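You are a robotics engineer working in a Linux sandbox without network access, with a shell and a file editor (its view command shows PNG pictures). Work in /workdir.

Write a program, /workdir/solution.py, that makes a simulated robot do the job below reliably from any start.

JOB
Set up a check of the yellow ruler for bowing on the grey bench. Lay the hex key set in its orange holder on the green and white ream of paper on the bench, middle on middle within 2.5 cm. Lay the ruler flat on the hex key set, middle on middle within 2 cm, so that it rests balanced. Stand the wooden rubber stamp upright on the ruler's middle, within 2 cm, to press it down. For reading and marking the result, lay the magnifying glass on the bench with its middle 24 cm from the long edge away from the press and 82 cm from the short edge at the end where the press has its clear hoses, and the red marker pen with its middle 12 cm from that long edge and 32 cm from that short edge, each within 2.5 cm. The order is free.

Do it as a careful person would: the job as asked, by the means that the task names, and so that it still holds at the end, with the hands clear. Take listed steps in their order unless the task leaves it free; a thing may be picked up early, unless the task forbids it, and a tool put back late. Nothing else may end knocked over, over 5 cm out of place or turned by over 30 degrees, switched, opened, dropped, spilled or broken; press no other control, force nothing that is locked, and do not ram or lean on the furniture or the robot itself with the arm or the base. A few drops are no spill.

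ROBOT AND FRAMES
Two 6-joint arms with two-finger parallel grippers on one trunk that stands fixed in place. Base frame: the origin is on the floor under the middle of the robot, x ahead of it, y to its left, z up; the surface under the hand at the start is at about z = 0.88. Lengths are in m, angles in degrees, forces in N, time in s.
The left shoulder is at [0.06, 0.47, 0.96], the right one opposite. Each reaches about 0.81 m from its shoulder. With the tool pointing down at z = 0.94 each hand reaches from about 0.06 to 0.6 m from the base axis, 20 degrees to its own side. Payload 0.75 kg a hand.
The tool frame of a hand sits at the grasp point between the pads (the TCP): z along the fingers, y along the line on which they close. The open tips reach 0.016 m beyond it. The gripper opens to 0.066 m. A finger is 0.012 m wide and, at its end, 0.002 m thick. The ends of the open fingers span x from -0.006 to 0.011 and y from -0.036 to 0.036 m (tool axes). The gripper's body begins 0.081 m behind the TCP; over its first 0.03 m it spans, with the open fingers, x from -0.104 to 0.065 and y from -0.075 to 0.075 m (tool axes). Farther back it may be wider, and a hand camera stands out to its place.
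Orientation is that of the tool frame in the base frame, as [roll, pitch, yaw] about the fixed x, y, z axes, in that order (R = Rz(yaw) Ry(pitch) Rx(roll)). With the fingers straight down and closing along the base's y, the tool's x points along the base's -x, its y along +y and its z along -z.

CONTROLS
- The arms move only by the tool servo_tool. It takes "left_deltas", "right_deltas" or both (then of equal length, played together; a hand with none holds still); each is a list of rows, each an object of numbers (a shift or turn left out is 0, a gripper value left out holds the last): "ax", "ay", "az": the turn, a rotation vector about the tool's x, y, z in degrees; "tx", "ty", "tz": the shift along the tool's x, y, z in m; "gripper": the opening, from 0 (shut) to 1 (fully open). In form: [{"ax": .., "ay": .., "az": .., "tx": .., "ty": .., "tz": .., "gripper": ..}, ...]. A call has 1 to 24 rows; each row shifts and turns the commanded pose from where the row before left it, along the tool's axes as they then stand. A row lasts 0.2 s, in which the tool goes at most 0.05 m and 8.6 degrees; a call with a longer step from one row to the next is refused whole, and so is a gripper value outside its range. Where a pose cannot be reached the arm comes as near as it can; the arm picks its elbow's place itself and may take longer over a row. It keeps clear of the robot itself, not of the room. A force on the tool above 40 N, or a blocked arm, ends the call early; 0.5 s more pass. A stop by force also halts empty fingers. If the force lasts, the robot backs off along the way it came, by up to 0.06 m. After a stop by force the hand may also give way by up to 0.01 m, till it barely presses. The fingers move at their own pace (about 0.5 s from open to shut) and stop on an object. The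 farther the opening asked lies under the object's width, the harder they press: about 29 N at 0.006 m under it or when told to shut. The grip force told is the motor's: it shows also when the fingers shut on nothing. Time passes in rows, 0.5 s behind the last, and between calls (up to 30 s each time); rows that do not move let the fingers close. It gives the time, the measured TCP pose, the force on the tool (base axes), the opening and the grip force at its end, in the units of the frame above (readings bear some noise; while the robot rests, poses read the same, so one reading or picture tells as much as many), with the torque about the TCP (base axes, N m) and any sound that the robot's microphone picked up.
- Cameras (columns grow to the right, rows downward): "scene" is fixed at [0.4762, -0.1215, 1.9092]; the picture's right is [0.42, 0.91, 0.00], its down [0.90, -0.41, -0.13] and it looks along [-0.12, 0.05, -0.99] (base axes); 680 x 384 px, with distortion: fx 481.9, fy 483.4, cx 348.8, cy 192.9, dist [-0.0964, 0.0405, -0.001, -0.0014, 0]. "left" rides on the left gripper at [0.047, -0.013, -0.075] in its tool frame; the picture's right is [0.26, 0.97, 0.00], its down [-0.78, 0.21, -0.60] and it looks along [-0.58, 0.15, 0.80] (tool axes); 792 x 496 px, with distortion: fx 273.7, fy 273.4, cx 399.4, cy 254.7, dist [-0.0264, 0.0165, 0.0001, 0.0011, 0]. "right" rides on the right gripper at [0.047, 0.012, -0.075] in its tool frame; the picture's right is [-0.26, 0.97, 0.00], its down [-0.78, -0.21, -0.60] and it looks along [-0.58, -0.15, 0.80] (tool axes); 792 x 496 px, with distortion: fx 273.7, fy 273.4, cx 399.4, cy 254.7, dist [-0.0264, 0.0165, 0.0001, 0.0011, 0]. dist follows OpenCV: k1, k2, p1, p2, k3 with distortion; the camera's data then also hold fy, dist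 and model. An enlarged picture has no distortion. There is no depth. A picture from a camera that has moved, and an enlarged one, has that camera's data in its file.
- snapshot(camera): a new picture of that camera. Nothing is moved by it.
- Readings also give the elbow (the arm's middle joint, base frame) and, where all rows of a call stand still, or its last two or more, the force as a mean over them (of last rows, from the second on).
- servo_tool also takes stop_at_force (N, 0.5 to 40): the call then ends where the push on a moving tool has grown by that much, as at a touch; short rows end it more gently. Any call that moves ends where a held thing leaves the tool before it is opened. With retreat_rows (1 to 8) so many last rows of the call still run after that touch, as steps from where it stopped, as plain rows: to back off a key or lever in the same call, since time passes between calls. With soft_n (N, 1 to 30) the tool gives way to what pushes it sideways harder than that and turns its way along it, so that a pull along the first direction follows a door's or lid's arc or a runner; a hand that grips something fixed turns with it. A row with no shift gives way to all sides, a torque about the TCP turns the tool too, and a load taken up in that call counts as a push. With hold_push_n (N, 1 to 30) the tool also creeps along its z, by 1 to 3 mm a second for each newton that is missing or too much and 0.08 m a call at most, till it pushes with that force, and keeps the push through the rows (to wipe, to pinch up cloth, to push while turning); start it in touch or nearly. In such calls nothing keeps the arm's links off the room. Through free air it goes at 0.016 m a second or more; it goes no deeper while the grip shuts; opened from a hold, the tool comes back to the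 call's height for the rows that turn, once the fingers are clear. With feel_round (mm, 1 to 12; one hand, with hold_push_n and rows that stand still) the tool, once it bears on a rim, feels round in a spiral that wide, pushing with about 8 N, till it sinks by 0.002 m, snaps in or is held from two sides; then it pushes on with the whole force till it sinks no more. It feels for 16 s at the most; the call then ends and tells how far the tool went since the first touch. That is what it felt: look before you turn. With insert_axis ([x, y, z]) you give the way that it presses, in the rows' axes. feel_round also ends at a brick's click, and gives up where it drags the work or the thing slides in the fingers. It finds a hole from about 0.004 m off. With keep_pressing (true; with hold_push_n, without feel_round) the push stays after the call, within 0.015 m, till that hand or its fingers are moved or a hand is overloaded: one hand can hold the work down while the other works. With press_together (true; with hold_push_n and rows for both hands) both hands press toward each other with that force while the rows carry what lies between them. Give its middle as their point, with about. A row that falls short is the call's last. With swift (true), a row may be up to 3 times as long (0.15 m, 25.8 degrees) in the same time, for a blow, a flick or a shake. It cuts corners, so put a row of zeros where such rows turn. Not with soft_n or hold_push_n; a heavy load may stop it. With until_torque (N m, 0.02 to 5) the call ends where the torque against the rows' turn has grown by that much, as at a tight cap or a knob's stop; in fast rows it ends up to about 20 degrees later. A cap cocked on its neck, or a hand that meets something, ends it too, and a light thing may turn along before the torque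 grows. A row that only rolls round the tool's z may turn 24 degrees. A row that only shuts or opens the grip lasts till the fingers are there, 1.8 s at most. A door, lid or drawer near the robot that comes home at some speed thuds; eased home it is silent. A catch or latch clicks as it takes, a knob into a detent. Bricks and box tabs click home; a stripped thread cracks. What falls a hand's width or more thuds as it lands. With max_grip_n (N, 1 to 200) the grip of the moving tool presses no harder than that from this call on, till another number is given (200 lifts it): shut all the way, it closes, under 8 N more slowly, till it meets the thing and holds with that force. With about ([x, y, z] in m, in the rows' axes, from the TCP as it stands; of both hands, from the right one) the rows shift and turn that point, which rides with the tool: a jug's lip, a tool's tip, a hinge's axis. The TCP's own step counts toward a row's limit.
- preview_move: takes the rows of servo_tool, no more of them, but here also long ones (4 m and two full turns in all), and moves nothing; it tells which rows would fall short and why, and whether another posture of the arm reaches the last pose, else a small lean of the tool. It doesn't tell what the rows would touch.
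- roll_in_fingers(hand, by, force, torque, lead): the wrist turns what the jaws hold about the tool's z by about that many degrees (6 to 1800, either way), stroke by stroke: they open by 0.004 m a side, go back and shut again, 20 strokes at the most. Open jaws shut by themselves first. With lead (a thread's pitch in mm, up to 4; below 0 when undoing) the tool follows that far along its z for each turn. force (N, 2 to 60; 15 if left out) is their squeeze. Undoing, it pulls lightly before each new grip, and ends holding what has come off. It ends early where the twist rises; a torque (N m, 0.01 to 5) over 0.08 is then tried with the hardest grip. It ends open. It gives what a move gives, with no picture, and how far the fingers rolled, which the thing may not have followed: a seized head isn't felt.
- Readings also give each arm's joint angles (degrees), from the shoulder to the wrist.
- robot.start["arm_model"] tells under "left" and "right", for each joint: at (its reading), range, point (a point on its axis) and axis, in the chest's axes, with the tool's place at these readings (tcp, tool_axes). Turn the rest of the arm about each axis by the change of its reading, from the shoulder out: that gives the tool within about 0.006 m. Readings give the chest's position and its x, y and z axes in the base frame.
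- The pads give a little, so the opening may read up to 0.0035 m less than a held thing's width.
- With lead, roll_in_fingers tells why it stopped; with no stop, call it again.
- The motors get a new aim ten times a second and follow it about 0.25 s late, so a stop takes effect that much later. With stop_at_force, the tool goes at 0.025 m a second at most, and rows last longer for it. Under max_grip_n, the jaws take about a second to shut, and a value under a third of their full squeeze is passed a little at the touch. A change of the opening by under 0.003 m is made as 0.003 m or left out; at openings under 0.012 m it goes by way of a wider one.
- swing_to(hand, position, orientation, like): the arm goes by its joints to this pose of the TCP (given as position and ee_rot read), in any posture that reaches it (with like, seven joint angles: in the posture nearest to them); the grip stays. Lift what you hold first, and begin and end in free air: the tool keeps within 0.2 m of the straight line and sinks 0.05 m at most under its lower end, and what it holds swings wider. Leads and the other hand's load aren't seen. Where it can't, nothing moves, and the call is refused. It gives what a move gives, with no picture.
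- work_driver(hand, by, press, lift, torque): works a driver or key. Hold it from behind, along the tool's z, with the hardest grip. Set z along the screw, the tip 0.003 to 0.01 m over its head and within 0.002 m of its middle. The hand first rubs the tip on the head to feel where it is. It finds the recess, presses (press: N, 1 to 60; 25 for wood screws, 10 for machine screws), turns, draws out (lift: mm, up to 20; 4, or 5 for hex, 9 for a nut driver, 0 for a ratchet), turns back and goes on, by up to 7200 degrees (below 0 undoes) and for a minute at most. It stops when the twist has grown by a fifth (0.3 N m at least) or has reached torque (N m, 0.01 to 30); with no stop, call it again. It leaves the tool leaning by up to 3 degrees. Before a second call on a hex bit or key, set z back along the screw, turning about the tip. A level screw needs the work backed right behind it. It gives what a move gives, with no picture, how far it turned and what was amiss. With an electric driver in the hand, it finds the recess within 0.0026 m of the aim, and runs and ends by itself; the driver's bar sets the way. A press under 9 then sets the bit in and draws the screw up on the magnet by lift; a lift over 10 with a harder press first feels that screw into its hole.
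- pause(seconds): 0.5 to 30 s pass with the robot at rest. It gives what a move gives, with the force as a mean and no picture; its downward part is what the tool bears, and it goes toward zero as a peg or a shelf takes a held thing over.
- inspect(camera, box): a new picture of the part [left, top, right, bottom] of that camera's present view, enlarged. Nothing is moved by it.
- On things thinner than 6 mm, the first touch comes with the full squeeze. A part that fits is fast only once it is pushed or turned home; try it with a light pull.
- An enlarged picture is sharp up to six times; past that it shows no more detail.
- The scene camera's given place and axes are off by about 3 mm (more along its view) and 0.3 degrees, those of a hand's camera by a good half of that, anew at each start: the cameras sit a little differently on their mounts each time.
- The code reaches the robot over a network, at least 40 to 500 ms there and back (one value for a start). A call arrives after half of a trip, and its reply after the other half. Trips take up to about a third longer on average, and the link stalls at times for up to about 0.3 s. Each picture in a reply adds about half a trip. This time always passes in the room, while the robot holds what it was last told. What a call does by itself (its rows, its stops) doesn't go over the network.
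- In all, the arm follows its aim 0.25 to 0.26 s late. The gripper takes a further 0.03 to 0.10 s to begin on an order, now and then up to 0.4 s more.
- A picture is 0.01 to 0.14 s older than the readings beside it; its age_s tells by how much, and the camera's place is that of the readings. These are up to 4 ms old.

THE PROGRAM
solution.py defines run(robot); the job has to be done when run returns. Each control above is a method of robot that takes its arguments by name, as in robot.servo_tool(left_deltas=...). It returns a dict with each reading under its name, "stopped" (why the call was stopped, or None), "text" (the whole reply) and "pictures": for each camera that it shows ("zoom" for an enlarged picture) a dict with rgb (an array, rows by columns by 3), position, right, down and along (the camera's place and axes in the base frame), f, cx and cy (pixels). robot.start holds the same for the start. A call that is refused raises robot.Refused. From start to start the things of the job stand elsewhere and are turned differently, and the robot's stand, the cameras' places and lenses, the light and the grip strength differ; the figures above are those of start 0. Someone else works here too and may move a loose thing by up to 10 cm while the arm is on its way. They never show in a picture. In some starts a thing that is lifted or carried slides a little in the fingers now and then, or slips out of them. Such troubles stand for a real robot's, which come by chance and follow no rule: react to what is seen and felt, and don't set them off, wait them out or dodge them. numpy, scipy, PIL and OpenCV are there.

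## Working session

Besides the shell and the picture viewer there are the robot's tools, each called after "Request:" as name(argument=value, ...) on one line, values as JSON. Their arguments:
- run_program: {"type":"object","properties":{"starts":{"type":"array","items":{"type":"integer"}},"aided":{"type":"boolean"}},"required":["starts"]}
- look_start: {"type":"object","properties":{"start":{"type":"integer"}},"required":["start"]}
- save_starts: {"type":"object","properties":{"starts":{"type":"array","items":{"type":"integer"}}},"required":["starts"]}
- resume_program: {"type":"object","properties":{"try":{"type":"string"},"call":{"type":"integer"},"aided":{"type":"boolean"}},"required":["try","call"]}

Start 0 reads:
t: 0.0
left_position: [0.2767, 0.0863, 1.0804]
left_ee_rot: [179.5, -0.4, 179.8]
left_force: [0.6, -0.2, -0.3]
left_torque: [0.04, 0.02, 0.03]
left_width: 0.066
left_grasp_force: 0.0
left_joint angles: [60.5, 17.6, 0.0, 62.4, 0.1, 100.7, 60.3]
left_elbow: [0.133, 0.3419, 1.2279]
right_position: [0.3127, -0.1667, 1.0592]
right_ee_rot: [-179.4, -0.4, 180.0]
right_force: [0.4, 0.1, 1.1]
right_torque: [0.02, -0.02, -0.03]
right_width: 0.066
right_grasp_force: 0.0
right_joint angles: [50.2, 7.4, 0.0, 80.9, -0.1, 92.4, 50.2]
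right_elbow: [0.122, -0.3949, 1.2502]
chest position: [0.0, -0.0, 0.9599]
chest axes: [[1.0, -0.0004, 0.0], [0.0004, 1.0, 0.0], [0.0, 0.0, 1.0]]
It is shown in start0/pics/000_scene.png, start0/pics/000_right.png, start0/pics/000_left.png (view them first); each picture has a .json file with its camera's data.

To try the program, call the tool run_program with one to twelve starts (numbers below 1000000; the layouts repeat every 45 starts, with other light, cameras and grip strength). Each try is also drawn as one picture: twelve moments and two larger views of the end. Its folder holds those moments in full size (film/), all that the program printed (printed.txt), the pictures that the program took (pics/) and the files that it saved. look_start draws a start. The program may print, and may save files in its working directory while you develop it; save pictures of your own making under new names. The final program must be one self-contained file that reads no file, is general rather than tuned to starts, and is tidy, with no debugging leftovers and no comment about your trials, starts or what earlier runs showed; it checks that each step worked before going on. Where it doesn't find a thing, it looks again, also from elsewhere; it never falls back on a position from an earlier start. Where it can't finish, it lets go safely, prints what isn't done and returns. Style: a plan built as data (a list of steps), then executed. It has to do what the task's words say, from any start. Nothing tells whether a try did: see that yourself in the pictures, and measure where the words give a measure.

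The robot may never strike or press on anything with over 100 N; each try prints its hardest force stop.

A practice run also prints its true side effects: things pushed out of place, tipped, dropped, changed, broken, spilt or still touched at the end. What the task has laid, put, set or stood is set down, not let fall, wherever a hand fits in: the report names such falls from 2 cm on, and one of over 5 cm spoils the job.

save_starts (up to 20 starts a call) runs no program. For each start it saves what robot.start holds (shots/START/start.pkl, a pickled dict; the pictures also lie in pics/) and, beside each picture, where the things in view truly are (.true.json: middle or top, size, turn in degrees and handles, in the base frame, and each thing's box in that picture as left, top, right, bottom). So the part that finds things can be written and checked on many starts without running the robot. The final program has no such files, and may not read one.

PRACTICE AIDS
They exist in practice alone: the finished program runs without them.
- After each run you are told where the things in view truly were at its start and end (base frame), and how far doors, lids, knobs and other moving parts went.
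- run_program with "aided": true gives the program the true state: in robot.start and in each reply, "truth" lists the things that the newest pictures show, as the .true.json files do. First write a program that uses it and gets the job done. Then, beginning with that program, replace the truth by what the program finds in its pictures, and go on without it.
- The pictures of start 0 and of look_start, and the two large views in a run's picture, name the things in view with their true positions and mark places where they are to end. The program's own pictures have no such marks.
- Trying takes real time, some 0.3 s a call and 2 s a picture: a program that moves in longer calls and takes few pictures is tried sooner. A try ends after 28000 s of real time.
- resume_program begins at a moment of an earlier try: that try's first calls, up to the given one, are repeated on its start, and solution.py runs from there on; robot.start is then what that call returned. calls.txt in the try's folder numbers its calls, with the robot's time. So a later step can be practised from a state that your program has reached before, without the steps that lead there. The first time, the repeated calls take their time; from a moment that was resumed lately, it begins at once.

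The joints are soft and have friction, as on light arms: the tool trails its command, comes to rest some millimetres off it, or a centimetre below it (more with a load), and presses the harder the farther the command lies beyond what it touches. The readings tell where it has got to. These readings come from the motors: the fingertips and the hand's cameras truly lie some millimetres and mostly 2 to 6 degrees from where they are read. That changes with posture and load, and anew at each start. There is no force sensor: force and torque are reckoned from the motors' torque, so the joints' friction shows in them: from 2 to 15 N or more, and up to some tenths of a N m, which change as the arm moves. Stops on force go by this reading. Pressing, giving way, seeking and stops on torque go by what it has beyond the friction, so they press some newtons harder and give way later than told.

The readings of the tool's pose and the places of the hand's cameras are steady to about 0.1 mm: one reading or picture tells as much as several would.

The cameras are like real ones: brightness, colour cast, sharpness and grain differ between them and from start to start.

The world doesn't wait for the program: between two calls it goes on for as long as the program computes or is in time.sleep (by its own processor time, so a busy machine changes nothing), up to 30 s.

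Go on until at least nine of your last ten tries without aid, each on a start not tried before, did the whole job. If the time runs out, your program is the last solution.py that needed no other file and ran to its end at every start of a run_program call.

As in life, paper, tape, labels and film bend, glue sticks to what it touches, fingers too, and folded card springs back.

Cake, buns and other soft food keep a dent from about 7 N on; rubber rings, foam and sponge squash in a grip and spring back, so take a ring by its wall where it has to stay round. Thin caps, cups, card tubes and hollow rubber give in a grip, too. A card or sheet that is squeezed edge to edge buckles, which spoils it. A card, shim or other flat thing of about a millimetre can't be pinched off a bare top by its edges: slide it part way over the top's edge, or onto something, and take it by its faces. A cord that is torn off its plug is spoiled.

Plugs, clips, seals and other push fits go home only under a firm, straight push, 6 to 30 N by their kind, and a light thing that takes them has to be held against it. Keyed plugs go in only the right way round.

```bash
cd /workdir; ls -laR . | head -50; cat start0/pics/*.json; nproc; free -g; python3 -c "import cv2, scipy, numpy; print(cv2.__version__, scipy.__version__, numpy.__version__)"; pip list 2>/dev/null
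```

```text
.:
total 16
drwxr-xr-x  4 agent agent 4096 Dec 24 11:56 .
drwxr-xr-x 22 root  root  4096 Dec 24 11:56 ..
drwxr-xr-x  2 agent agent 4096 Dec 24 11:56 pics
drwxr-xr-x  3 agent agent 4096 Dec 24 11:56 start0

./pics:
total 8
drwxr-xr-x 2 agent agent 4096 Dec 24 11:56 .
drwxr-xr-x 4 agent agent 4096 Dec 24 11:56 ..

./start0:
total 12
drwxr-xr-x 3 agent agent 4096 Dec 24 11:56 .
drwxr-xr-x 4 agent agent 4096 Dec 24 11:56 ..
drwxr-xr-x 2 agent agent 4096 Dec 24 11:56 pics

./start0/pics:
total 1300
drwxr-xr-x 2 agent agent   4096 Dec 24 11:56 .
drwxr-xr-x 3 agent agent   4096 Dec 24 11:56 ..
-rw-r--r-- 1 agent agent    275 Jan  1  1970 000_left.json
-rw-r--r-- 1 agent agent 418922 Jan  1  1970 000_left.png
-rw-r--r-- 1 agent agent    275 Jan  1  1970 000_right.json
-rw-r--r-- 1 agent agent 553930 Jan  1  1970 000_right.png
-rw-r--r-- 1 agent agent    276 Jan  1  1970 000_scene.json
-rw-r--r-- 1 agent agent 327744 Jan  1  1970 000_scene.png
{"position": [0.2295, 0.0736, 1.155], "right": [-0.2524, 0.9676, 0.0101], "down": [0.7809, 0.1976, 0.5926], "along": [0.5714, 0.1574, -0.8055], "f": 273.7, "cx": 399.4, "cy": 254.7, "fy": 273.4, "dist": [-0.0264, 0.0165, 0.0001, 0.0011, 0], "model": "radial", "age_s": 0.025}{"position": [0.2661, -0.154, 1.1346], "right": [0.2561, 0.9666, -0.0124], "down": [0.78, -0.199, 0.5934], "along": [0.5711, -0.1616, -0.8048], "f": 273.7, "cx": 399.4, "cy": 254.7, "fy": 273.4, "dist": [-0.0264, 0.0165, 0.0001, 0.0011, 0], "model": "radial", "age_s": 0.033}{"position": [0.4762, -0.1215, 1.9092], "right": [0.4151, 0.9098, 0.0], "down": [0.9019, -0.4116, -0.131], "along": [-0.1192, 0.0544, -0.9914], "f": 481.9, "cx": 348.8, "cy": 192.9, "fy": 483.4, "dist": [-0.0964, 0.0405, -0.001, -0.0014, 0], "model": "radial", "age_s": 0.067}2
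               total        used        free      shared  buff/cache   available
Mem:               3           0           3           0           0           3
Swap:              0           0           0
4.12.0 1.16.1 2.3.5
```

View /workdir/start0/pics/000_scene.png

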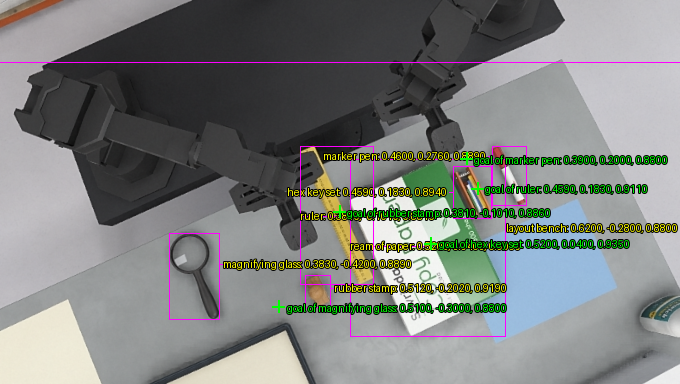

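View /workdir/start0/pics/000_left.png

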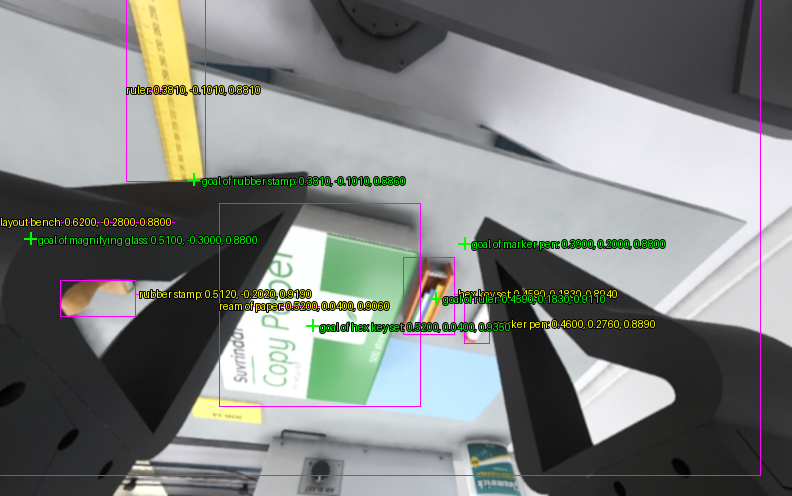

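View /workdir/start0/pics/000_right.png

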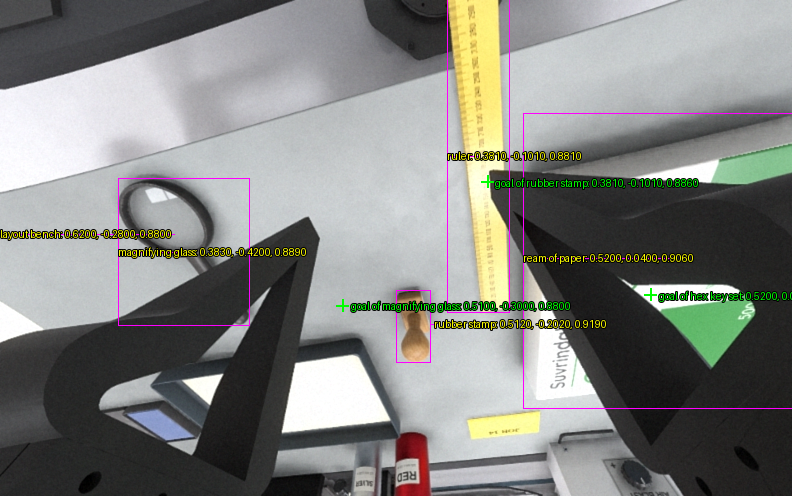

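Request:
save_starts(starts=[0,1,2,3,4,5,6,7,8,9,10,11,12,13,14,15,16,17,18,19])

```text
shots/0: start.pkl, pics/000_scene.true.json, pics/000_right.true.json, pics/000_left.true.json
shots/1: start.pkl, pics/000_scene.true.json, pics/000_right.true.json, pics/000_left.true.json
shots/2: start.pkl, pics/000_scene.true.json, pics/000_right.true.json, pics/000_left.true.json
shots/3: start.pkl, pics/000_scene.true.json, pics/000_right.true.json, pics/000_left.true.json
shots/4: start.pkl, pics/000_scene.true.json, pics/000_right.true.json, pics/000_left.true.json
shots/5: start.pkl, pics/000_scene.true.json, pics/000_right.true.json, pics/000_left.true.json
shots/6: start.pkl, pics/000_scene.true.json, pics/000_right.true.json, pics/000_left.true.json
shots/7: start.pkl, pics/000_scene.true.json, pics/000_right.true.json, pics/000_left.true.json
shots/8: start.pkl, pics/000_scene.true.json, pics/000_right.true.json, pics/000_left.true.json
shots/9: start.pkl, pics/000_scene.true.json, pics/000_right.true.json, pics/000_left.true.json
shots/10: start.pkl, pics/000_scene.true.json, pics/000_right.true.json, pics/000_left.true.json
shots/11: start.pkl, pics/000_scene.true.json, pics/000_right.true.json, pics/000_left.true.json
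shots/12: start.pkl, pics/000_scene.true.json, pics/000_right.true.json, pics/000_left.true.json
shots/13: start.pkl, pics/000_scene.true.json, pics/000_right.true.json, pics/000_left.true.json
shots/14: start.pkl, pics/000_scene.true.json, pics/000_right.true.json, pics/000_left.true.json
shots/15: start.pkl, pics/000_scene.true.json, pics/000_right.true.json, pics/000_left.true.json
shots/16: start.pkl, pics/000_scene.true.json, pics/000_right.true.json, pics/000_left.true.json
shots/17: start.pkl, pics/000_scene.true.json, pics/000_right.true.json, pics/000_left.true.json
shots/18: start.pkl, pics/000_scene.true.json, pics/000_right.true.json, pics/000_left.true.json
shots/19: start.pkl, pics/000_scene.true.json, pics/000_right.true.json, pics/000_left.true.json
```

Request:
look_start(start=1)

```text
t: 0.0
left_position: [0.2841, 0.0612, 1.0583]
left_ee_rot: [179.4, -0.3, 180.0]
left_force: [-0.6, 0.7, -0.6]
left_torque: [0.0, 0.0, 0.0]
left_width: 0.066
left_grasp_force: 0.1
left_joint angles: [61.3, 23.1, 0.0, 58.3, 0.0, 99.4, 61.2]
left_elbow: [0.1431, 0.319, 1.213]
right_position: [0.3588, -0.2155, 1.059]
right_ee_rot: [-179.6, -0.5, -179.9]
right_force: [0.3, -0.4, -0.4]
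right_torque: [-0.05, 0.02, -0.02]
right_width: 0.066
right_grasp_force: 0.0
right_joint angles: [40.4, 6.8, 0.0, 81.6, 0.0, 92.2, 40.3]
right_elbow: [0.1319, -0.408, 1.2509]
chest position: [-0.0002, 0.0, 0.9601]
chest axes: [[1.0, 0.0, 0.0], [0.0, 1.0, 0.0], [0.0, 0.0, 1.0]]
pictures: runs/002_start1/pics/000_scene.png, runs/002_start1/pics/000_right.png, runs/002_start1/pics/000_left.png
```

```bash
cd /workdir; ls shots/0 shots/0/pics; cat shots/0/pics/000_scene.true.json; echo; cat shots/1/pics/000_scene.true.json; echo; python3 -c "
import pickle,pprint
d=pickle.load(open('shots/0/start.pkl','rb'))
for k,v in d.items():
    if k=='pictures':
        for c,p in v.items(): print(c,{a:(b if a!='rgb' else b.shape) for a,b in p.items()})
    else: print(k, v)
"
```

```text
shots/0:
pics
start.pkl

shots/0/pics:
000_left.json
000_left.png
000_left.true.json
000_right.json
000_right.png
000_right.true.json
000_scene.json
000_scene.png
000_scene.true.json
{"time_s": 0.0, "things": [{"name": "hex key set", "centre": [0.459, 0.183, 0.894], "size": [0.105, 0.036, 0.028], "yaw": 180.0, "tilt": 0, "foot_top_z": [0.88, 0.908], "box": [453, 166, 491, 218]}, {"name": "ream of paper", "centre": [0.52, 0.04, 0.906], "size": [0.3, 0.212, 0.052], "yaw": 180.0, "tilt": 0, "foot_top_z": [0.88, 0.933], "box": [350, 159, 505, 336]}, {"name": "ruler", "centre": [0.381, -0.101, 0.881], "size": [0.312, 0.034, 0.003], "yaw": 180.0, "tilt": 0, "foot_top_z": [0.88, 0.883], "box": [300, 146, 373, 284]}, {"name": "rubber stamp", "centre": [0.512, -0.202, 0.919], "size": [0.062, 0.032, 0.078], "yaw": 180.0, "tilt": 0, "foot_top_z": [0.88, 0.958], "handles": [[0.512, -0.202, 0.941]], "box": [305, 275, 330, 307]}, {"name": "magnifying glass", "centre": [0.383, -0.42, 0.889], "size": [0.19, 0.083,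 0.018], "yaw": 180.0, "tilt": 0, "foot_top_z": [0.88, 0.898], "handles": [[0.431, -0.42, 0.889]], "box": [169, 233, 219, 319]}, {"name": "layout bench", "top": [0.62, -0.28, 0.88], "size": [0.7, 1.58], "yaw": 180.0, "box": [-4, 62, 699, 392]}, {"name": "marker pen", "centre": [0.46, 0.276, 0.889], "size": [0.135, 0.02, 0.018], "yaw": 180.0, "tilt": 0, "foot_top_z": [0.88, 0.898], "box": [492, 146, 526, 205]}]}
{"time_s": 0.0, "things": [{"name": "hex key set", "centre": [0.353, 0.247, 0.894], "size": [0.105, 0.036, 0.028], "yaw": -180.0, "tilt": 0, "foot_top_z": [0.88, 0.908], "box": [396, 202, 422, 241]}, {"name": "ream of paper", "centre": [0.52, 0.04, 0.906], "size": [0.3, 0.212, 0.052], "yaw": 180.0, "tilt": 0, "foot_top_z": [0.88, 0.933], "box": [264, 183, 375, 311]}, {"name": "ruler", "centre": [0.373, -0.159, 0.881], "size": [0.312, 0.034, 0.003], "yaw": -180.0, "tilt": 0, "foot_top_z": [0.88, 0.883], "box": [253, 123, 305, 223]}, {"name": "rubber stamp", "centre": [0.44, -0.241, 0.919], "size": [0.062, 0.032, 0.078], "yaw": -180.0, "tilt": 0, "foot_top_z": [0.88, 0.958], "handles": [[0.44, -0.241, 0.941]], "box": [235, 171, 253, 194]}, {"name": "magnifying glass", "centre": [0.375, -0.386, 0.889], "size": [0.19, 0.083, 0.018], "yaw": -180.0, "tilt": 0, "foot_top_z": [0.88, 0.898], "handles": [[0.423, -0.386, 0.889]], "box": [194, 113, 218, 173]}, {"name": "layout bench", "top": [0.62, -0.28, 0.88], "size": [0.7, 1.58], "yaw": -180.0, "box": [-4, 25, 501, 397]}, {"name": "marker pen", "centre": [0.465, 0.388, 0.889], "size": [0.135, 0.02, 0.018], "yaw": -180.0, "tilt": 0, "foot_top_z": [0.88, 0.898], "box": [426, 254, 450, 299]}, {"name": "finished work tray", "centre": [0.665, -0.445, 0.895], "size": [0.325, 0.24, 0.03], "yaw": -90.0, "tilt": 0, "foot_top_z": [0.88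, 0.91], "box": [82, 165, 216, 285]}, {"name": "gold flower proof card", "centre": [0.665, -0.445, 0.884], "corners": [[0.56, -0.594, 0.884], [0.77, -0.594, 0.884], [0.77, -0.297, 0.884], [0.56, -0.297, 0.884]], "top_z": 0.884, "own_corners": [[0.56, -0.297, 0.884], [0.56, -0.594, 0.884], [0.77, -0.594, 0.884], [0.77, -0.297, 0.884]], "lies_open": 1.0, "box": [92, 172, 211, 278]}]}
stopped None
text t: 0.0
left_position: [0.2767, 0.0863, 1.0804]
left_ee_rot: [179.5, -0.4, 179.8]
left_force: [0.6, -0.2, -0.3]
left_torque: [0.04, 0.02, 0.03]
left_width: 0.066
left_grasp_force: 0.0
left_joint angles: [60.5, 17.6, 0.0, 62.4, 0.1, 100.7, 60.3]
left_elbow: [0.133, 0.3419, 1.2279]
right_position: [0.3127, -0.1667, 1.0592]
right_ee_rot: [-179.4, -0.4, 180.0]
right_force: [0.4, 0.1, 1.1]
right_torque: [0.02, -0.02, -0.03]
right_width: 0.066
right_grasp_force: 0.0
right_joint angles: [50.2, 7.4, 0.0, 80.9, -0.1, 92.4, 50.2]
right_elbow: [0.122, -0.3949, 1.2502]
chest position: [0.0, -0.0, 0.9599]
chest axes: [[1.0, -0.0004, 0.0], [0.0004, 1.0, 0.0], [0.0, 0.0, 1.0]]
t 0.0
left_position [0.2767, 0.0863, 1.0804]
left_ee_rot [179.5, -0.4, 179.8]
left_force [0.6, -0.2, -0.3]
left_torque [0.04, 0.02, 0.03]
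left_width 0.066
left_grasp_force 0.0
left_joint angles [60.5, 17.6, 0.0, 62.4, 0.1, 100.7, 60.3]
left_elbow [0.133, 0.3419, 1.2279]
right_position [0.3127, -0.1667, 1.0592]
right_ee_rot [-179.4, -0.4, 180.0]
right_force [0.4, 0.1, 1.1]
right_torque [0.02, -0.02, -0.03]
right_width 0.066
right_grasp_force 0.0
right_joint angles [50.2, 7.4, 0.0, 80.9, -0.1, 92.4, 50.2]
right_elbow [0.122, -0.3949, 1.2502]
chest position [0.0, -0.0, 0.9599]
chest axes [[1.0, -0.0004, 0.0], [0.0004, 1.0, 0.0], [0.0, 0.0, 1.0]]
scene {'position': array([ 0.4762, -0.1215,  1.9092]), 'right': array([0.4151, 0.9098, 0.    ]), 'down': array([ 0.9019, -0.4116, -0.131 ]), 'along': array([-0.1192,  0.0544, -0.9914]), 'f': 481.9, 'cx': 348.8, 'cy': 192.9, 'fy': 483.4, 'dist': array([-0.0964,  0.0405, -0.001 , -0.0014,  0.    ]), 'model': 'radial', 'age_s': 0.067, 'rgb': (384, 680, 3)}
right {'position': array([ 0.2661, -0.154 ,  1.1346]), 'right': array([ 0.2561,  0.9666, -0.0124]), 'down': array([ 0.78  , -0.199 ,  0.5934]), 'along': array([ 0.5711, -0.1616, -0.8048]), 'f': 273.7, 'cx': 399.4, 'cy': 254.7, 'fy': 273.4, 'dist': array([-0.0264,  0.0165,  0.0001,  0.0011,  0.    ]), 'model': 'radial', 'age_s': 0.033, 'rgb': (496, 792, 3)}
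left {'position': array([0.2295, 0.0736, 1.155 ]), 'right': array([-0.2524,  0.9676,  0.0101]), 'down': array([0.7809, 0.1976, 0.5926]), 'along': array([ 0.5714,  0.1574, -0.8055]), 'f': 273.7, 'cx': 399.4, 'cy': 254.7, 'fy': 273.4, 'dist': array([-0.0264,  0.0165,  0.0001,  0.0011,  0.    ]), 'model': 'radial', 'age_s': 0.025, 'rgb': (496, 792, 3)}
arm_model {'left': {'at': [60.47, 17.56, 0.0, 62.45, 0.13, 100.67, 60.29], 'range': [[-175.0, 175.0], [-104.0, 70.0], [0.0, 0.0], [2.0, 178.0], [-175.0, 175.0], [-105.0, 126.0], [-175.0, 175.0]], 'point': [[0.06, 0.47, -0.0481], [0.06, 0.47, 0.0], [0.06, 0.47, 0.0], [0.1326, 0.3418, 0.2681], [0.2297, 0.1705, 0.3028], [0.2782, 0.0848, 0.3201], [0.2774, 0.0857, 0.2154]], 'axis': [[0.0, 0.0, -1.0], [0.8701, 0.4928, 0.0], [0.0, 0.0, 0.0], [0.8701, 0.4928, 0.0], [-0.4854, 0.8569, -0.1735], [0.8703, 0.4925, -0.0023], [0.0078, -0.0092, 0.9999]], 'slides': [False, False, False, False, False, False, False], 'tcp': [0.2767, 0.0866, 0.1204], 'tool_axes': [[-1.0, 0.0028, 0.0071], [0.0029, 1.0, 0.0092], [-0.007, 0.0092, -0.9999]]}, 'right': {'at': [50.24, 7.39, 0.0, 80.91, -0.07, 92.42, 50.16], 'range': [[-175.0, 175.0], [-104.0, 70.0], [0.0, 0.0], [2.0, 178.0], [-175.0, 175.0], [-105.0, 126.0], [-175.0, 175.0]], 'point': [[0.06, -0.47, -0.048], [0.06, -0.47, 0.0], [0.06, -0.47, 0.0], [0.1224, -0.395, 0.2899], [0.2503, -0.2413, 0.2958], [0.3142, -0.1644, 0.2988], [0.3135, -0.1655, 0.1941]], 'axis': [[0.0, 0.0, 1.0], [-0.7687, 0.6396, 0.0], [0.0, 0.0, 0.0], [-0.7687, 0.6396, 0.0], [0.6393, 0.7684, 0.0298], [-0.7687, 0.6396, -0.0012], [-0.007, -0.0103, -0.9999]], 'slides': [False, False, False, False, False, False, False], 'tcp': [0.3129, -0.1665, 0.0991], 'tool_axes': [[-1.0, -0.0006, 0.0062], [-0.0006, 0.9999, -0.0103], [-0.0062, -0.0103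, -0.9999]]}}
```

Request:
save_starts(starts=[20,21,22,23,24,25,26,27,28,29])

```text
shots/20: start.pkl, pics/000_scene.true.json, pics/000_right.true.json, pics/000_left.true.json
shots/21: start.pkl, pics/000_scene.true.json, pics/000_right.true.json, pics/000_left.true.json
shots/22: start.pkl, pics/000_scene.true.json, pics/000_right.true.json, pics/000_left.true.json
shots/23: start.pkl, pics/000_scene.true.json, pics/000_right.true.json, pics/000_left.true.json
shots/24: start.pkl, pics/000_scene.true.json, pics/000_right.true.json, pics/000_left.true.json
shots/25: start.pkl, pics/000_scene.true.json, pics/000_right.true.json, pics/000_left.true.json
shots/26: start.pkl, pics/000_scene.true.json, pics/000_right.true.json, pics/000_left.true.json
shots/27: start.pkl, pics/000_scene.true.json, pics/000_right.true.json, pics/000_left.true.json
shots/28: start.pkl, pics/000_scene.true.json, pics/000_right.true.json, pics/000_left.true.json
shots/29: start.pkl, pics/000_scene.true.json, pics/000_right.true.json, pics/000_left.true.json
```

```bash
cd /workdir; cat > tools_view.py <<'E'
import pickle,json,numpy as np,cv2
for s in range(30):
    d=pickle.load(open(f'shots/{s}/start.pkl','rb'))
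    T={}
    for c in ['scene','left','right']:
        for t in json.load(open(f'shots/{s}/pics/000_{c}.true.json'))['things']: T[t['name']]=t
    o=f'{s:2d} '
    for n in ['hex key set','ream of paper','ruler','rubber stamp','magnifying glass','marker pen','layout bench']:
        t=T.get(n)
        if t is None: o+=n[:4]+' -- '; continue
        c=t.get('centre',t.get('top'))
        o+=f"{n[:4]} {c[0]:.3f} {c[1]:+.3f} y{t['yaw']:+.0f} | "
    print(o)
    p=d['pictures']['scene']
    print('     ',p['position'],p['along'],p['right'],p['f'],p['rgb'].shape,d['left_position'],d['right_position'],[k for k in T if k not in ['hex key set','ream of paper','ruler','rubber stamp','magnifying glass','marker pen','layout bench']])
E
python3 tools_view.py
python3 - <<'E'
import pickle,numpy as np,cv2
for g in range(3):
    ims=[]
    for s in range(g*9,g*9+9):
        d=pickle.load(open(f'/workdir/shots/{s}/start.pkl','rb'))
        im=d['pictures']['scene']['rgb'][:,:,::-1].copy()
        cv2.putText(im,str(s),(10,30),0,1,(0,0,255),2)
        ims.append(cv2.resize(im,(680,384)))
    cv2.imwrite(f'/workdir/pics/m{g}.png',np.vstack([np.hstack(ims[i*3:i*3+3]) for i in range(3)]))
E
```

```text
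 0 hex  0.459 +0.183 y+180 | ream 0.520 +0.040 y+180 | rule 0.381 -0.101 y+180 | rubb 0.512 -0.202 y+180 | magn 0.383 -0.420 y+180 | mark 0.460 +0.276 y+180 | layo 0.620 -0.280 y+180 | 
      [ 0.4762 -0.1215  1.9092] [-0.1192  0.0544 -0.9914] [0.4151 0.9098 0.    ] 481.9 (384, 680, 3) [0.2767, 0.0863, 1.0804] [0.3127, -0.1667, 1.0592] []
 1 hex  0.353 +0.247 y-180 | ream 0.520 +0.040 y+180 | rule 0.373 -0.159 y-180 | rubb 0.440 -0.241 y-180 | magn 0.375 -0.386 y-180 | mark 0.465 +0.388 y-180 | layo 0.620 -0.280 y-180 | 
      [0.4668 0.0996 2.2961] [-0.0833 -0.0363 -0.9959] [-0.3998  0.9166  0.    ] 481.9 (384, 680, 3) [0.2841, 0.0612, 1.0583] [0.3588, -0.2155, 1.059] ['finished work tray', 'gold flower proof card']
 2 hex  0.441 +0.220 y-180 | ream 0.505 -0.040 y+171 | rule 0.366 -0.258 y-180 | rubb 0.532 -0.205 y-180 | magn 0.367 -0.450 y-180 | mark 0.447 +0.316 y-180 | layo 0.620 -0.330 y-180 | 
      [ 0.5048 -0.1172  1.9378] [-0.1895  0.0583 -0.9802] [0.2941 0.9558 0.    ] 459.7 (384, 680, 3) [0.2891, 0.0244, 1.0577] [0.2902, -0.204, 1.1395] []
 3 hex  0.492 +0.140 y+180 | ream 0.520 -0.060 y+180 | rule 0.390 -0.206 y+180 | rubb 0.381 -0.280 y+180 | magn 0.436 -0.487 y+180 | mark 0.391 +0.341 y+180 | layo 0.620 -0.380 y+180 | 
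      [0.583  0.249  2.0735] [-0.1655 -0.2525 -0.9533] [-0.8365  0.548   0.    ] 421.5 (384, 680, 3) [0.3759, 0.6539, 1.0746] [0.2852, -0.2104, 1.1163] []
 4 hex  0.311 +0.083 y+180 | ream 0.470 -0.060 y+180 | rule 0.328 -0.204 y+180 | rubb 0.394 -0.253 y+180 | magn 0.320 -0.472 y+180 | mark 0.397 +0.269 y+180 | layo 0.570 -0.380 y+180 | 
      [0.3876 0.2155 1.8742] [-0.1036 -0.2617 -0.9596] [-0.9298  0.368   0.    ] 350.2 (384, 680, 3) [0.29, 0.0122, 1.0579] [0.3565, -0.2983, 1.0605] ['blank blue card', 'finished work tray', 'gold flower proof card']
 5 hex  0.303 +0.177 y+180 | ream 0.505 -0.049 y-180 | rule 0.318 -0.200 y+180 | rubb 0.478 -0.246 y+180 | magn 0.377 -0.420 y+180 | mark 0.340 +0.323 y+180 | layo 0.570 -0.380 y+180 | 
      [ 0.6037 -0.2075  1.8832] [-0.3497  0.1683 -0.9216] [0.4336 0.9011 0.    ] 380.5 (384, 680, 3) [0.2883, 0.0325, 1.0576] [0.3363, -0.2491, 1.0603] ['blank blue card', 'finished work tray', 'gold flower proof card']
 6 hex  0.455 +0.260 y-180 | ream 0.470 +0.040 y+180 | rule 0.337 -0.150 y-180 | rubb 0.537 -0.170 y-180 | magn 0.388 -0.296 y-180 | mark 0.338 +0.316 y-180 | layo 0.570 -0.280 y-180 | 
      [0.5327 0.007  1.8427] [-0.2244 -0.0424 -0.9736] [-0.1858  0.9826  0.    ] 381.4 (384, 680, 3) [0.2758, 0.0897, 1.0588] [0.3226, -0.1462, 1.0601] ['blank blue card']
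 7 hex  0.444 +0.134 y-180 | ream 0.455 -0.030 y+178 | rule 0.329 -0.175 y-180 | rubb 0.468 -0.241 y-180 | magn 0.367 -0.484 y-180 | mark 0.420 +0.290 y-180 | layo 0.570 -0.330 y-180 | 
      [ 0.3065 -0.0155  2.0973] [-0.0144 -0.0374 -0.9992] [-0.9999  0.      0.0144] 367.8 (384, 680, 3) [0.3783, 0.6466, 1.0459] [0.3738, -0.2514, 1.06] ['finished work tray', 'gold flower proof card']
 8 hex  0.419 +0.210 y+180 | ream 0.520 +0.040 y+180 | rule 0.387 -0.153 y+180 | rubb 0.488 -0.241 y+180 | magn 0.337 -0.441 y+180 | mark 0.404 +0.425 y+180 | layo 0.620 -0.280 y+180 | 
      [ 0.2357 -0.0725  1.9841] [ 0.1366  0.0558 -0.9891] [ 0.3779 -0.9258  0.    ] 479.4 (384, 680, 3) [0.2783, 0.083, 1.0872] [0.3095, -0.1724, 1.0598] []
 9 hex  0.480 +0.141 y+180 | ream 0.520 -0.010 y+180 | rule 0.461 -0.218 y+180 | rubb 0.351 -0.376 y+180 | magn 0.427 -0.458 y+180 | mark 0.442 +0.204 y+180 | layo 0.620 -0.330 y+180 | 
      [ 0.58   -0.0412  1.9822] [-0.2012 -0.092  -0.9752] [-0.4157  0.9095  0.    ] 378.9 (384, 680, 3) [0.3959, 0.4708, 1.0371] [0.2854, -0.3059, 1.149] ['blank blue card']
10 hex  0.398 +0.314 y+180 | ream 0.422 +0.110 y-176 | rule 0.401 -0.050 y+180 | rubb 0.434 -0.279 y+180 | magn 0.423 -0.411 y+180 | mark 0.379 +0.494 y+180 | layo 0.620 -0.180 y+180 | 
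      [ 0.6161 -0.0392  2.3229] [-0.212   0.0557 -0.9757] [0.2542 0.9672 0.    ] 481.9 (384, 680, 3) [0.3546, 0.2213, 1.0595] [0.2755, -0.0913, 1.059] ['blank blue card']
11 hex  0.425 +0.136 y+180 | ream 0.425 -0.027 y-171 | rule 0.351 -0.206 y+180 | rubb 0.317 -0.259 y+180 | magn 0.333 -0.511 y+180 | mark 0.351 +0.225 y+180 | layo 0.570 -0.330 y+180 | 
      [ 0.8215 -0.2061  2.195 ] [-0.3912  0.0258 -0.92  ] [0.0658 0.9978 0.    ] 481.9 (384, 680, 3) [0.29, 0.009, 1.0567] [0.3668, -0.3914, 1.1249] ['finished work tray', 'gold flower proof card', 'blank blue card']
12 hex  0.417 +0.187 y-180 | ream 0.553 -0.032 y+114 | rule 0.314 -0.196 y-180 | rubb 0.437 -0.283 y-180 | magn 0.378 -0.395 y-180 | mark 0.388 +0.229 y-180 | layo 0.570 -0.330 y-180 | 
      [0.5761 0.0938 1.8818] [-0.2346 -0.0862 -0.9683] [-0.3448  0.9387  0.    ] 327.7 (384, 680, 3) [0.2825, 0.0674, 1.0587] [0.3142, -0.2769, 1.1601] ['blank blue card']
13 hex  0.277 +0.213 y+180 | ream 0.592 +0.097 y-178 | rule 0.321 -0.124 y+180 | rubb 0.364 -0.195 y+180 | magn 0.376 -0.388 y+180 | mark 0.388 +0.388 y+180 | layo 0.570 -0.230 y+180 | 
      [ 0.7774 -0.2768  2.2016] [-0.3537  0.2331 -0.9059] [0.5503 0.835  0.    ] 481.9 (384, 680, 3) [0.2776, 0.0847, 1.0588] [0.2703, -0.1051, 1.0827] ['blank blue card']
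14 hex  0.448 +0.179 y+180 | ream 0.537 -0.030 y-91 | rule 0.366 -0.204 y+180 | rubb 0.622 -0.280 y+180 | magn 0.373 -0.454 y+180 | mark 0.404 +0.290 y+180 | layo 0.620 -0.330 y+180 | 
      [0.3301 0.2945 2.0705] [ 0.0367 -0.3082 -0.9506] [-0.993  -0.1181  0.    ] 417.9 (384, 680, 3) [0.3755, 0.6525, 1.0441] [0.4038, -0.3114, 1.0819] ['finished work tray', 'gold flower proof card']
15 hex  0.309 +0.235 y-180 | ream 0.470 -0.010 y+180 | rule 0.410 -0.171 y-180 | rubb 0.356 -0.278 y-180 | magn 0.341 -0.395 y-180 | mark 0.424 +0.287 y-180 | layo 0.570 -0.330 y-180 | 
      [ 0.6396 -0.0382  1.9008] [-0.3162 -0.02   -0.9485] [-0.0631  0.998   0.    ] 427.4 (384, 680, 3) [0.2849, 0.0556, 1.058] [0.2888, -0.2059, 1.1278] ['blank blue card']
16 hex  0.387 +0.099 y-180 | ream 0.397 -0.051 y-177 | rule 0.400 -0.241 y-180 | rubb 0.529 -0.300 y-180 | magn 0.331 -0.437 y-180 | mark 0.427 +0.355 y-180 | layo 0.570 -0.380 y-180 | 
      [ 0.6591 -0.0642  1.9031] [-0.362  -0.0104 -0.9321] [-0.0288  0.9996  0.    ] 481.9 (384, 680, 3) [0.2902, 0.0134, 1.0571] [0.3468, -0.3031, 1.0977] ['blank blue card', 'finished work tray', 'gold flower proof card']
17 hex  0.311 +0.158 y-180 | ream 0.592 -0.003 y+73 | rule 0.318 -0.288 y-180 | rubb 0.454 -0.244 y-180 | magn 0.354 -0.392 y-180 | mark 0.362 +0.367 y-180 | layo 0.570 -0.330 y-180 | 
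      [0.5727 0.2547 1.8873] [-0.2678 -0.2352 -0.9343] [-0.6599  0.7513  0.    ] 300.5 (384, 680, 3) [0.285, 0.0535, 1.0578] [0.3311, -0.2554, 1.0603] ['blank blue card', 'finished work tray', 'gold flower proof card']
18 hex  0.377 +0.300 y+180 | ream 0.525 +0.055 y-3 | rule 0.379 -0.089 y+180 | rubb 0.327 -0.197 y+180 | magn 0.327 -0.446 y+180 | mark 0.309 +0.367 y+180 | layo 0.570 -0.280 y+180 | 
      [0.5179 0.0541 1.9578] [-0.1246 -0.048  -0.991 ] [-0.3596  0.9331  0.    ] 409.5 (384, 680, 3) [0.2812, 0.0725, 1.0842] [0.3125, -0.1665, 1.0599] ['blank blue card', 'finished work tray', 'gold flower proof card']
19 hex  0.342 +0.136 y+180 | ream 0.428 -0.079 y-12 | rule 0.376 -0.233 y+180 | rubb 0.369 -0.283 y+180 | magn 0.381 -0.459 y+180 | mark 0.421 +0.323 y+180 | layo 0.570 -0.330 y+180 | 
      [ 0.7375 -0.0175  2.2391] [-0.2982 -0.0399 -0.9537] [-0.1325  0.9912  0.    ] 481.9 (384, 680, 3) [0.2838, 0.0612, 1.0892] [0.3273, -0.2608, 1.1267] ['blank blue card', 'finished work tray', 'gold flower proof card']
20 hex  0.292 +0.329 y-180 | ream 0.470 +0.190 y+180 | rule 0.438 -0.010 y-180 | rubb 0.386 -0.129 y-180 | magn 0.339 -0.315 y-180 | mark 0.441 +0.419 y-180 | layo 0.570 -0.130 y-180 | 
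      [0.5933 0.2226 1.8881] [-0.2596 -0.106  -0.9599] [-0.3781  0.9257  0.    ] 397.7 (384, 680, 3) [0.3084, 0.1736, 1.0591] [0.282, -0.0686, 1.0827] ['blank blue card', 'finished work tray', 'gold flower proof card']
21 hex  0.355 +0.164 y-180 | ream 0.462 +0.001 y-176 | rule 0.425 -0.190 y-180 | rubb 0.357 -0.270 y-180 | magn 0.292 -0.349 y+180 | mark 0.296 +0.353 y-180 | layo 0.570 -0.330 y-180 | 
      [0.5381 0.2438 1.8701] [-0.2572 -0.2526 -0.9328] [-0.7006  0.7136  0.    ] 401.3 (384, 680, 3) [0.2883, 0.0334, 1.0582] [0.3779, -0.3145, 1.0833] ['finished work tray', 'gold flower proof card', 'blank blue card']
22 hex  0.426 +0.140 y+180 | ream 0.591 -0.102 y+84 | rule 0.313 -0.241 y+180 | rubb 0.419 -0.304 y+180 | magn 0.340 -0.570 y+180 | mark 0.397 +0.314 y+180 | layo 0.570 -0.380 y+180 | 
      [ 0.3469 -0.2446  2.0037] [ 0.0266  0.0792 -0.9965] [ 0.9479 -0.3185  0.    ] 318.4 (384, 680, 3) [0.2902, 0.0085, 1.0576] [0.3678, -0.3907, 1.0968] ['finished work tray', 'gold flower proof card', 'blank blue card']
23 hex  0.516 +0.359 y+180 | ream 0.583 +0.191 y+176 | rule 0.535 -0.007 y+180 | rubb 0.635 -0.133 y+180 | magn 0.410 -0.424 y+180 | mark 0.422 +0.472 y+180 | layo 0.670 -0.230 y+180 | 
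      [0.6842 0.1158 1.9951] [-0.1896 -0.0499 -0.9806] [-0.2543  0.9671  0.    ] 444.9 (384, 680, 3) [0.2621, 0.1242, 1.118] [0.2796, -0.0779, 1.1063] []
24 hex  0.397 +0.187 y-180 | ream 0.497 +0.021 y+179 | rule 0.401 -0.109 y-180 | rubb 0.477 -0.197 y-180 | magn 0.373 -0.358 y-180 | mark 0.386 +0.405 y-180 | layo 0.620 -0.280 y-180 | 
      [ 0.6599 -0.0702  2.0142] [-0.3066  0.0793 -0.9485] [0.2504 0.9681 0.    ] 481.9 (384, 680, 3) [0.3435, 0.6991, 1.0456] [0.3043, -0.181, 1.0913] []
25 hex  0.311 +0.159 y-180 | ream 0.471 -0.039 y+171 | rule 0.399 -0.227 y-180 | rubb 0.335 -0.334 y-180 | magn 0.327 -0.528 y-180 | mark 0.317 +0.365 y-180 | layo 0.570 -0.330 y-180 | 
      [ 0.7011 -0.233   1.9301] [-0.4151  0.1297 -0.9005] [0.2982 0.9545 0.    ] 436.3 (384, 680, 3) [0.2853, 0.0533, 1.0578] [0.3893, -0.3933, 1.0608] ['finished work tray', 'gold flower proof card', 'blank blue card', 'red foil roll', 'silver foil roll']
26 hex  0.472 +0.218 y-180 | ream 0.448 -0.033 y-3 | rule 0.367 -0.165 y-180 | rubb 0.405 -0.323 y-180 | magn 0.414 -0.407 y-180 | mark 0.481 +0.304 y-180 | layo 0.620 -0.330 y-180 | 
      [ 0.428  -0.1765  1.9304] [-0.0598  0.1409 -0.9882] [0.9205 0.3908 0.    ] 328.3 (384, 680, 3) [0.2883, 0.0321, 1.0573] [0.2948, -0.1967, 1.1125] []
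27 hex  0.428 +0.309 y+180 | ream 0.575 +0.104 y+9 | rule 0.370 -0.106 y+180 | rubb 0.343 -0.249 y+180 | magn 0.320 -0.463 y+180 | mark 0.377 +0.481 y+180 | layo 0.570 -0.230 y+180 | 
      [0.582  0.0386 2.0296] [-0.1594 -0.0094 -0.9872] [-0.0588  0.9983  0.    ] 411.6 (384, 680, 3) [0.2751, 0.0929, 1.0583] [0.3291, -0.1313, 1.0588] ['finished work tray', 'gold flower proof card', 'blank blue card']
28 hex  0.483 +0.128 y+180 | ream 0.520 -0.060 y+180 | rule 0.373 -0.195 y+180 | rubb 0.513 -0.255 y+180 | magn 0.376 -0.530 y+180 | mark 0.421 +0.249 y+180 | layo 0.620 -0.380 y+180 | 
      [ 0.6952 -0.1377  2.0681] [-0.2772 -0.0061 -0.9608] [-0.0221  0.9998  0.    ] 481.9 (384, 680, 3) [0.3865, 0.6319, 1.0429] [0.3298, -0.2576, 1.1164] []
29 hex  0.357 +0.239 y-180 | ream 0.457 +0.075 y-8 | rule 0.361 -0.191 y-180 | rubb 0.326 -0.247 y-180 | magn 0.369 -0.428 y-180 | mark 0.348 +0.432 y-180 | layo 0.570 -0.280 y-180 | 
      [0.5695 0.114  2.3188] [-0.1678 -0.0726 -0.9831] [-0.3968  0.9179  0.    ] 481.9 (384, 680, 3) [0.2644, 0.1186, 1.0831] [0.2575, -0.1336, 1.1301] ['blank blue card']
```

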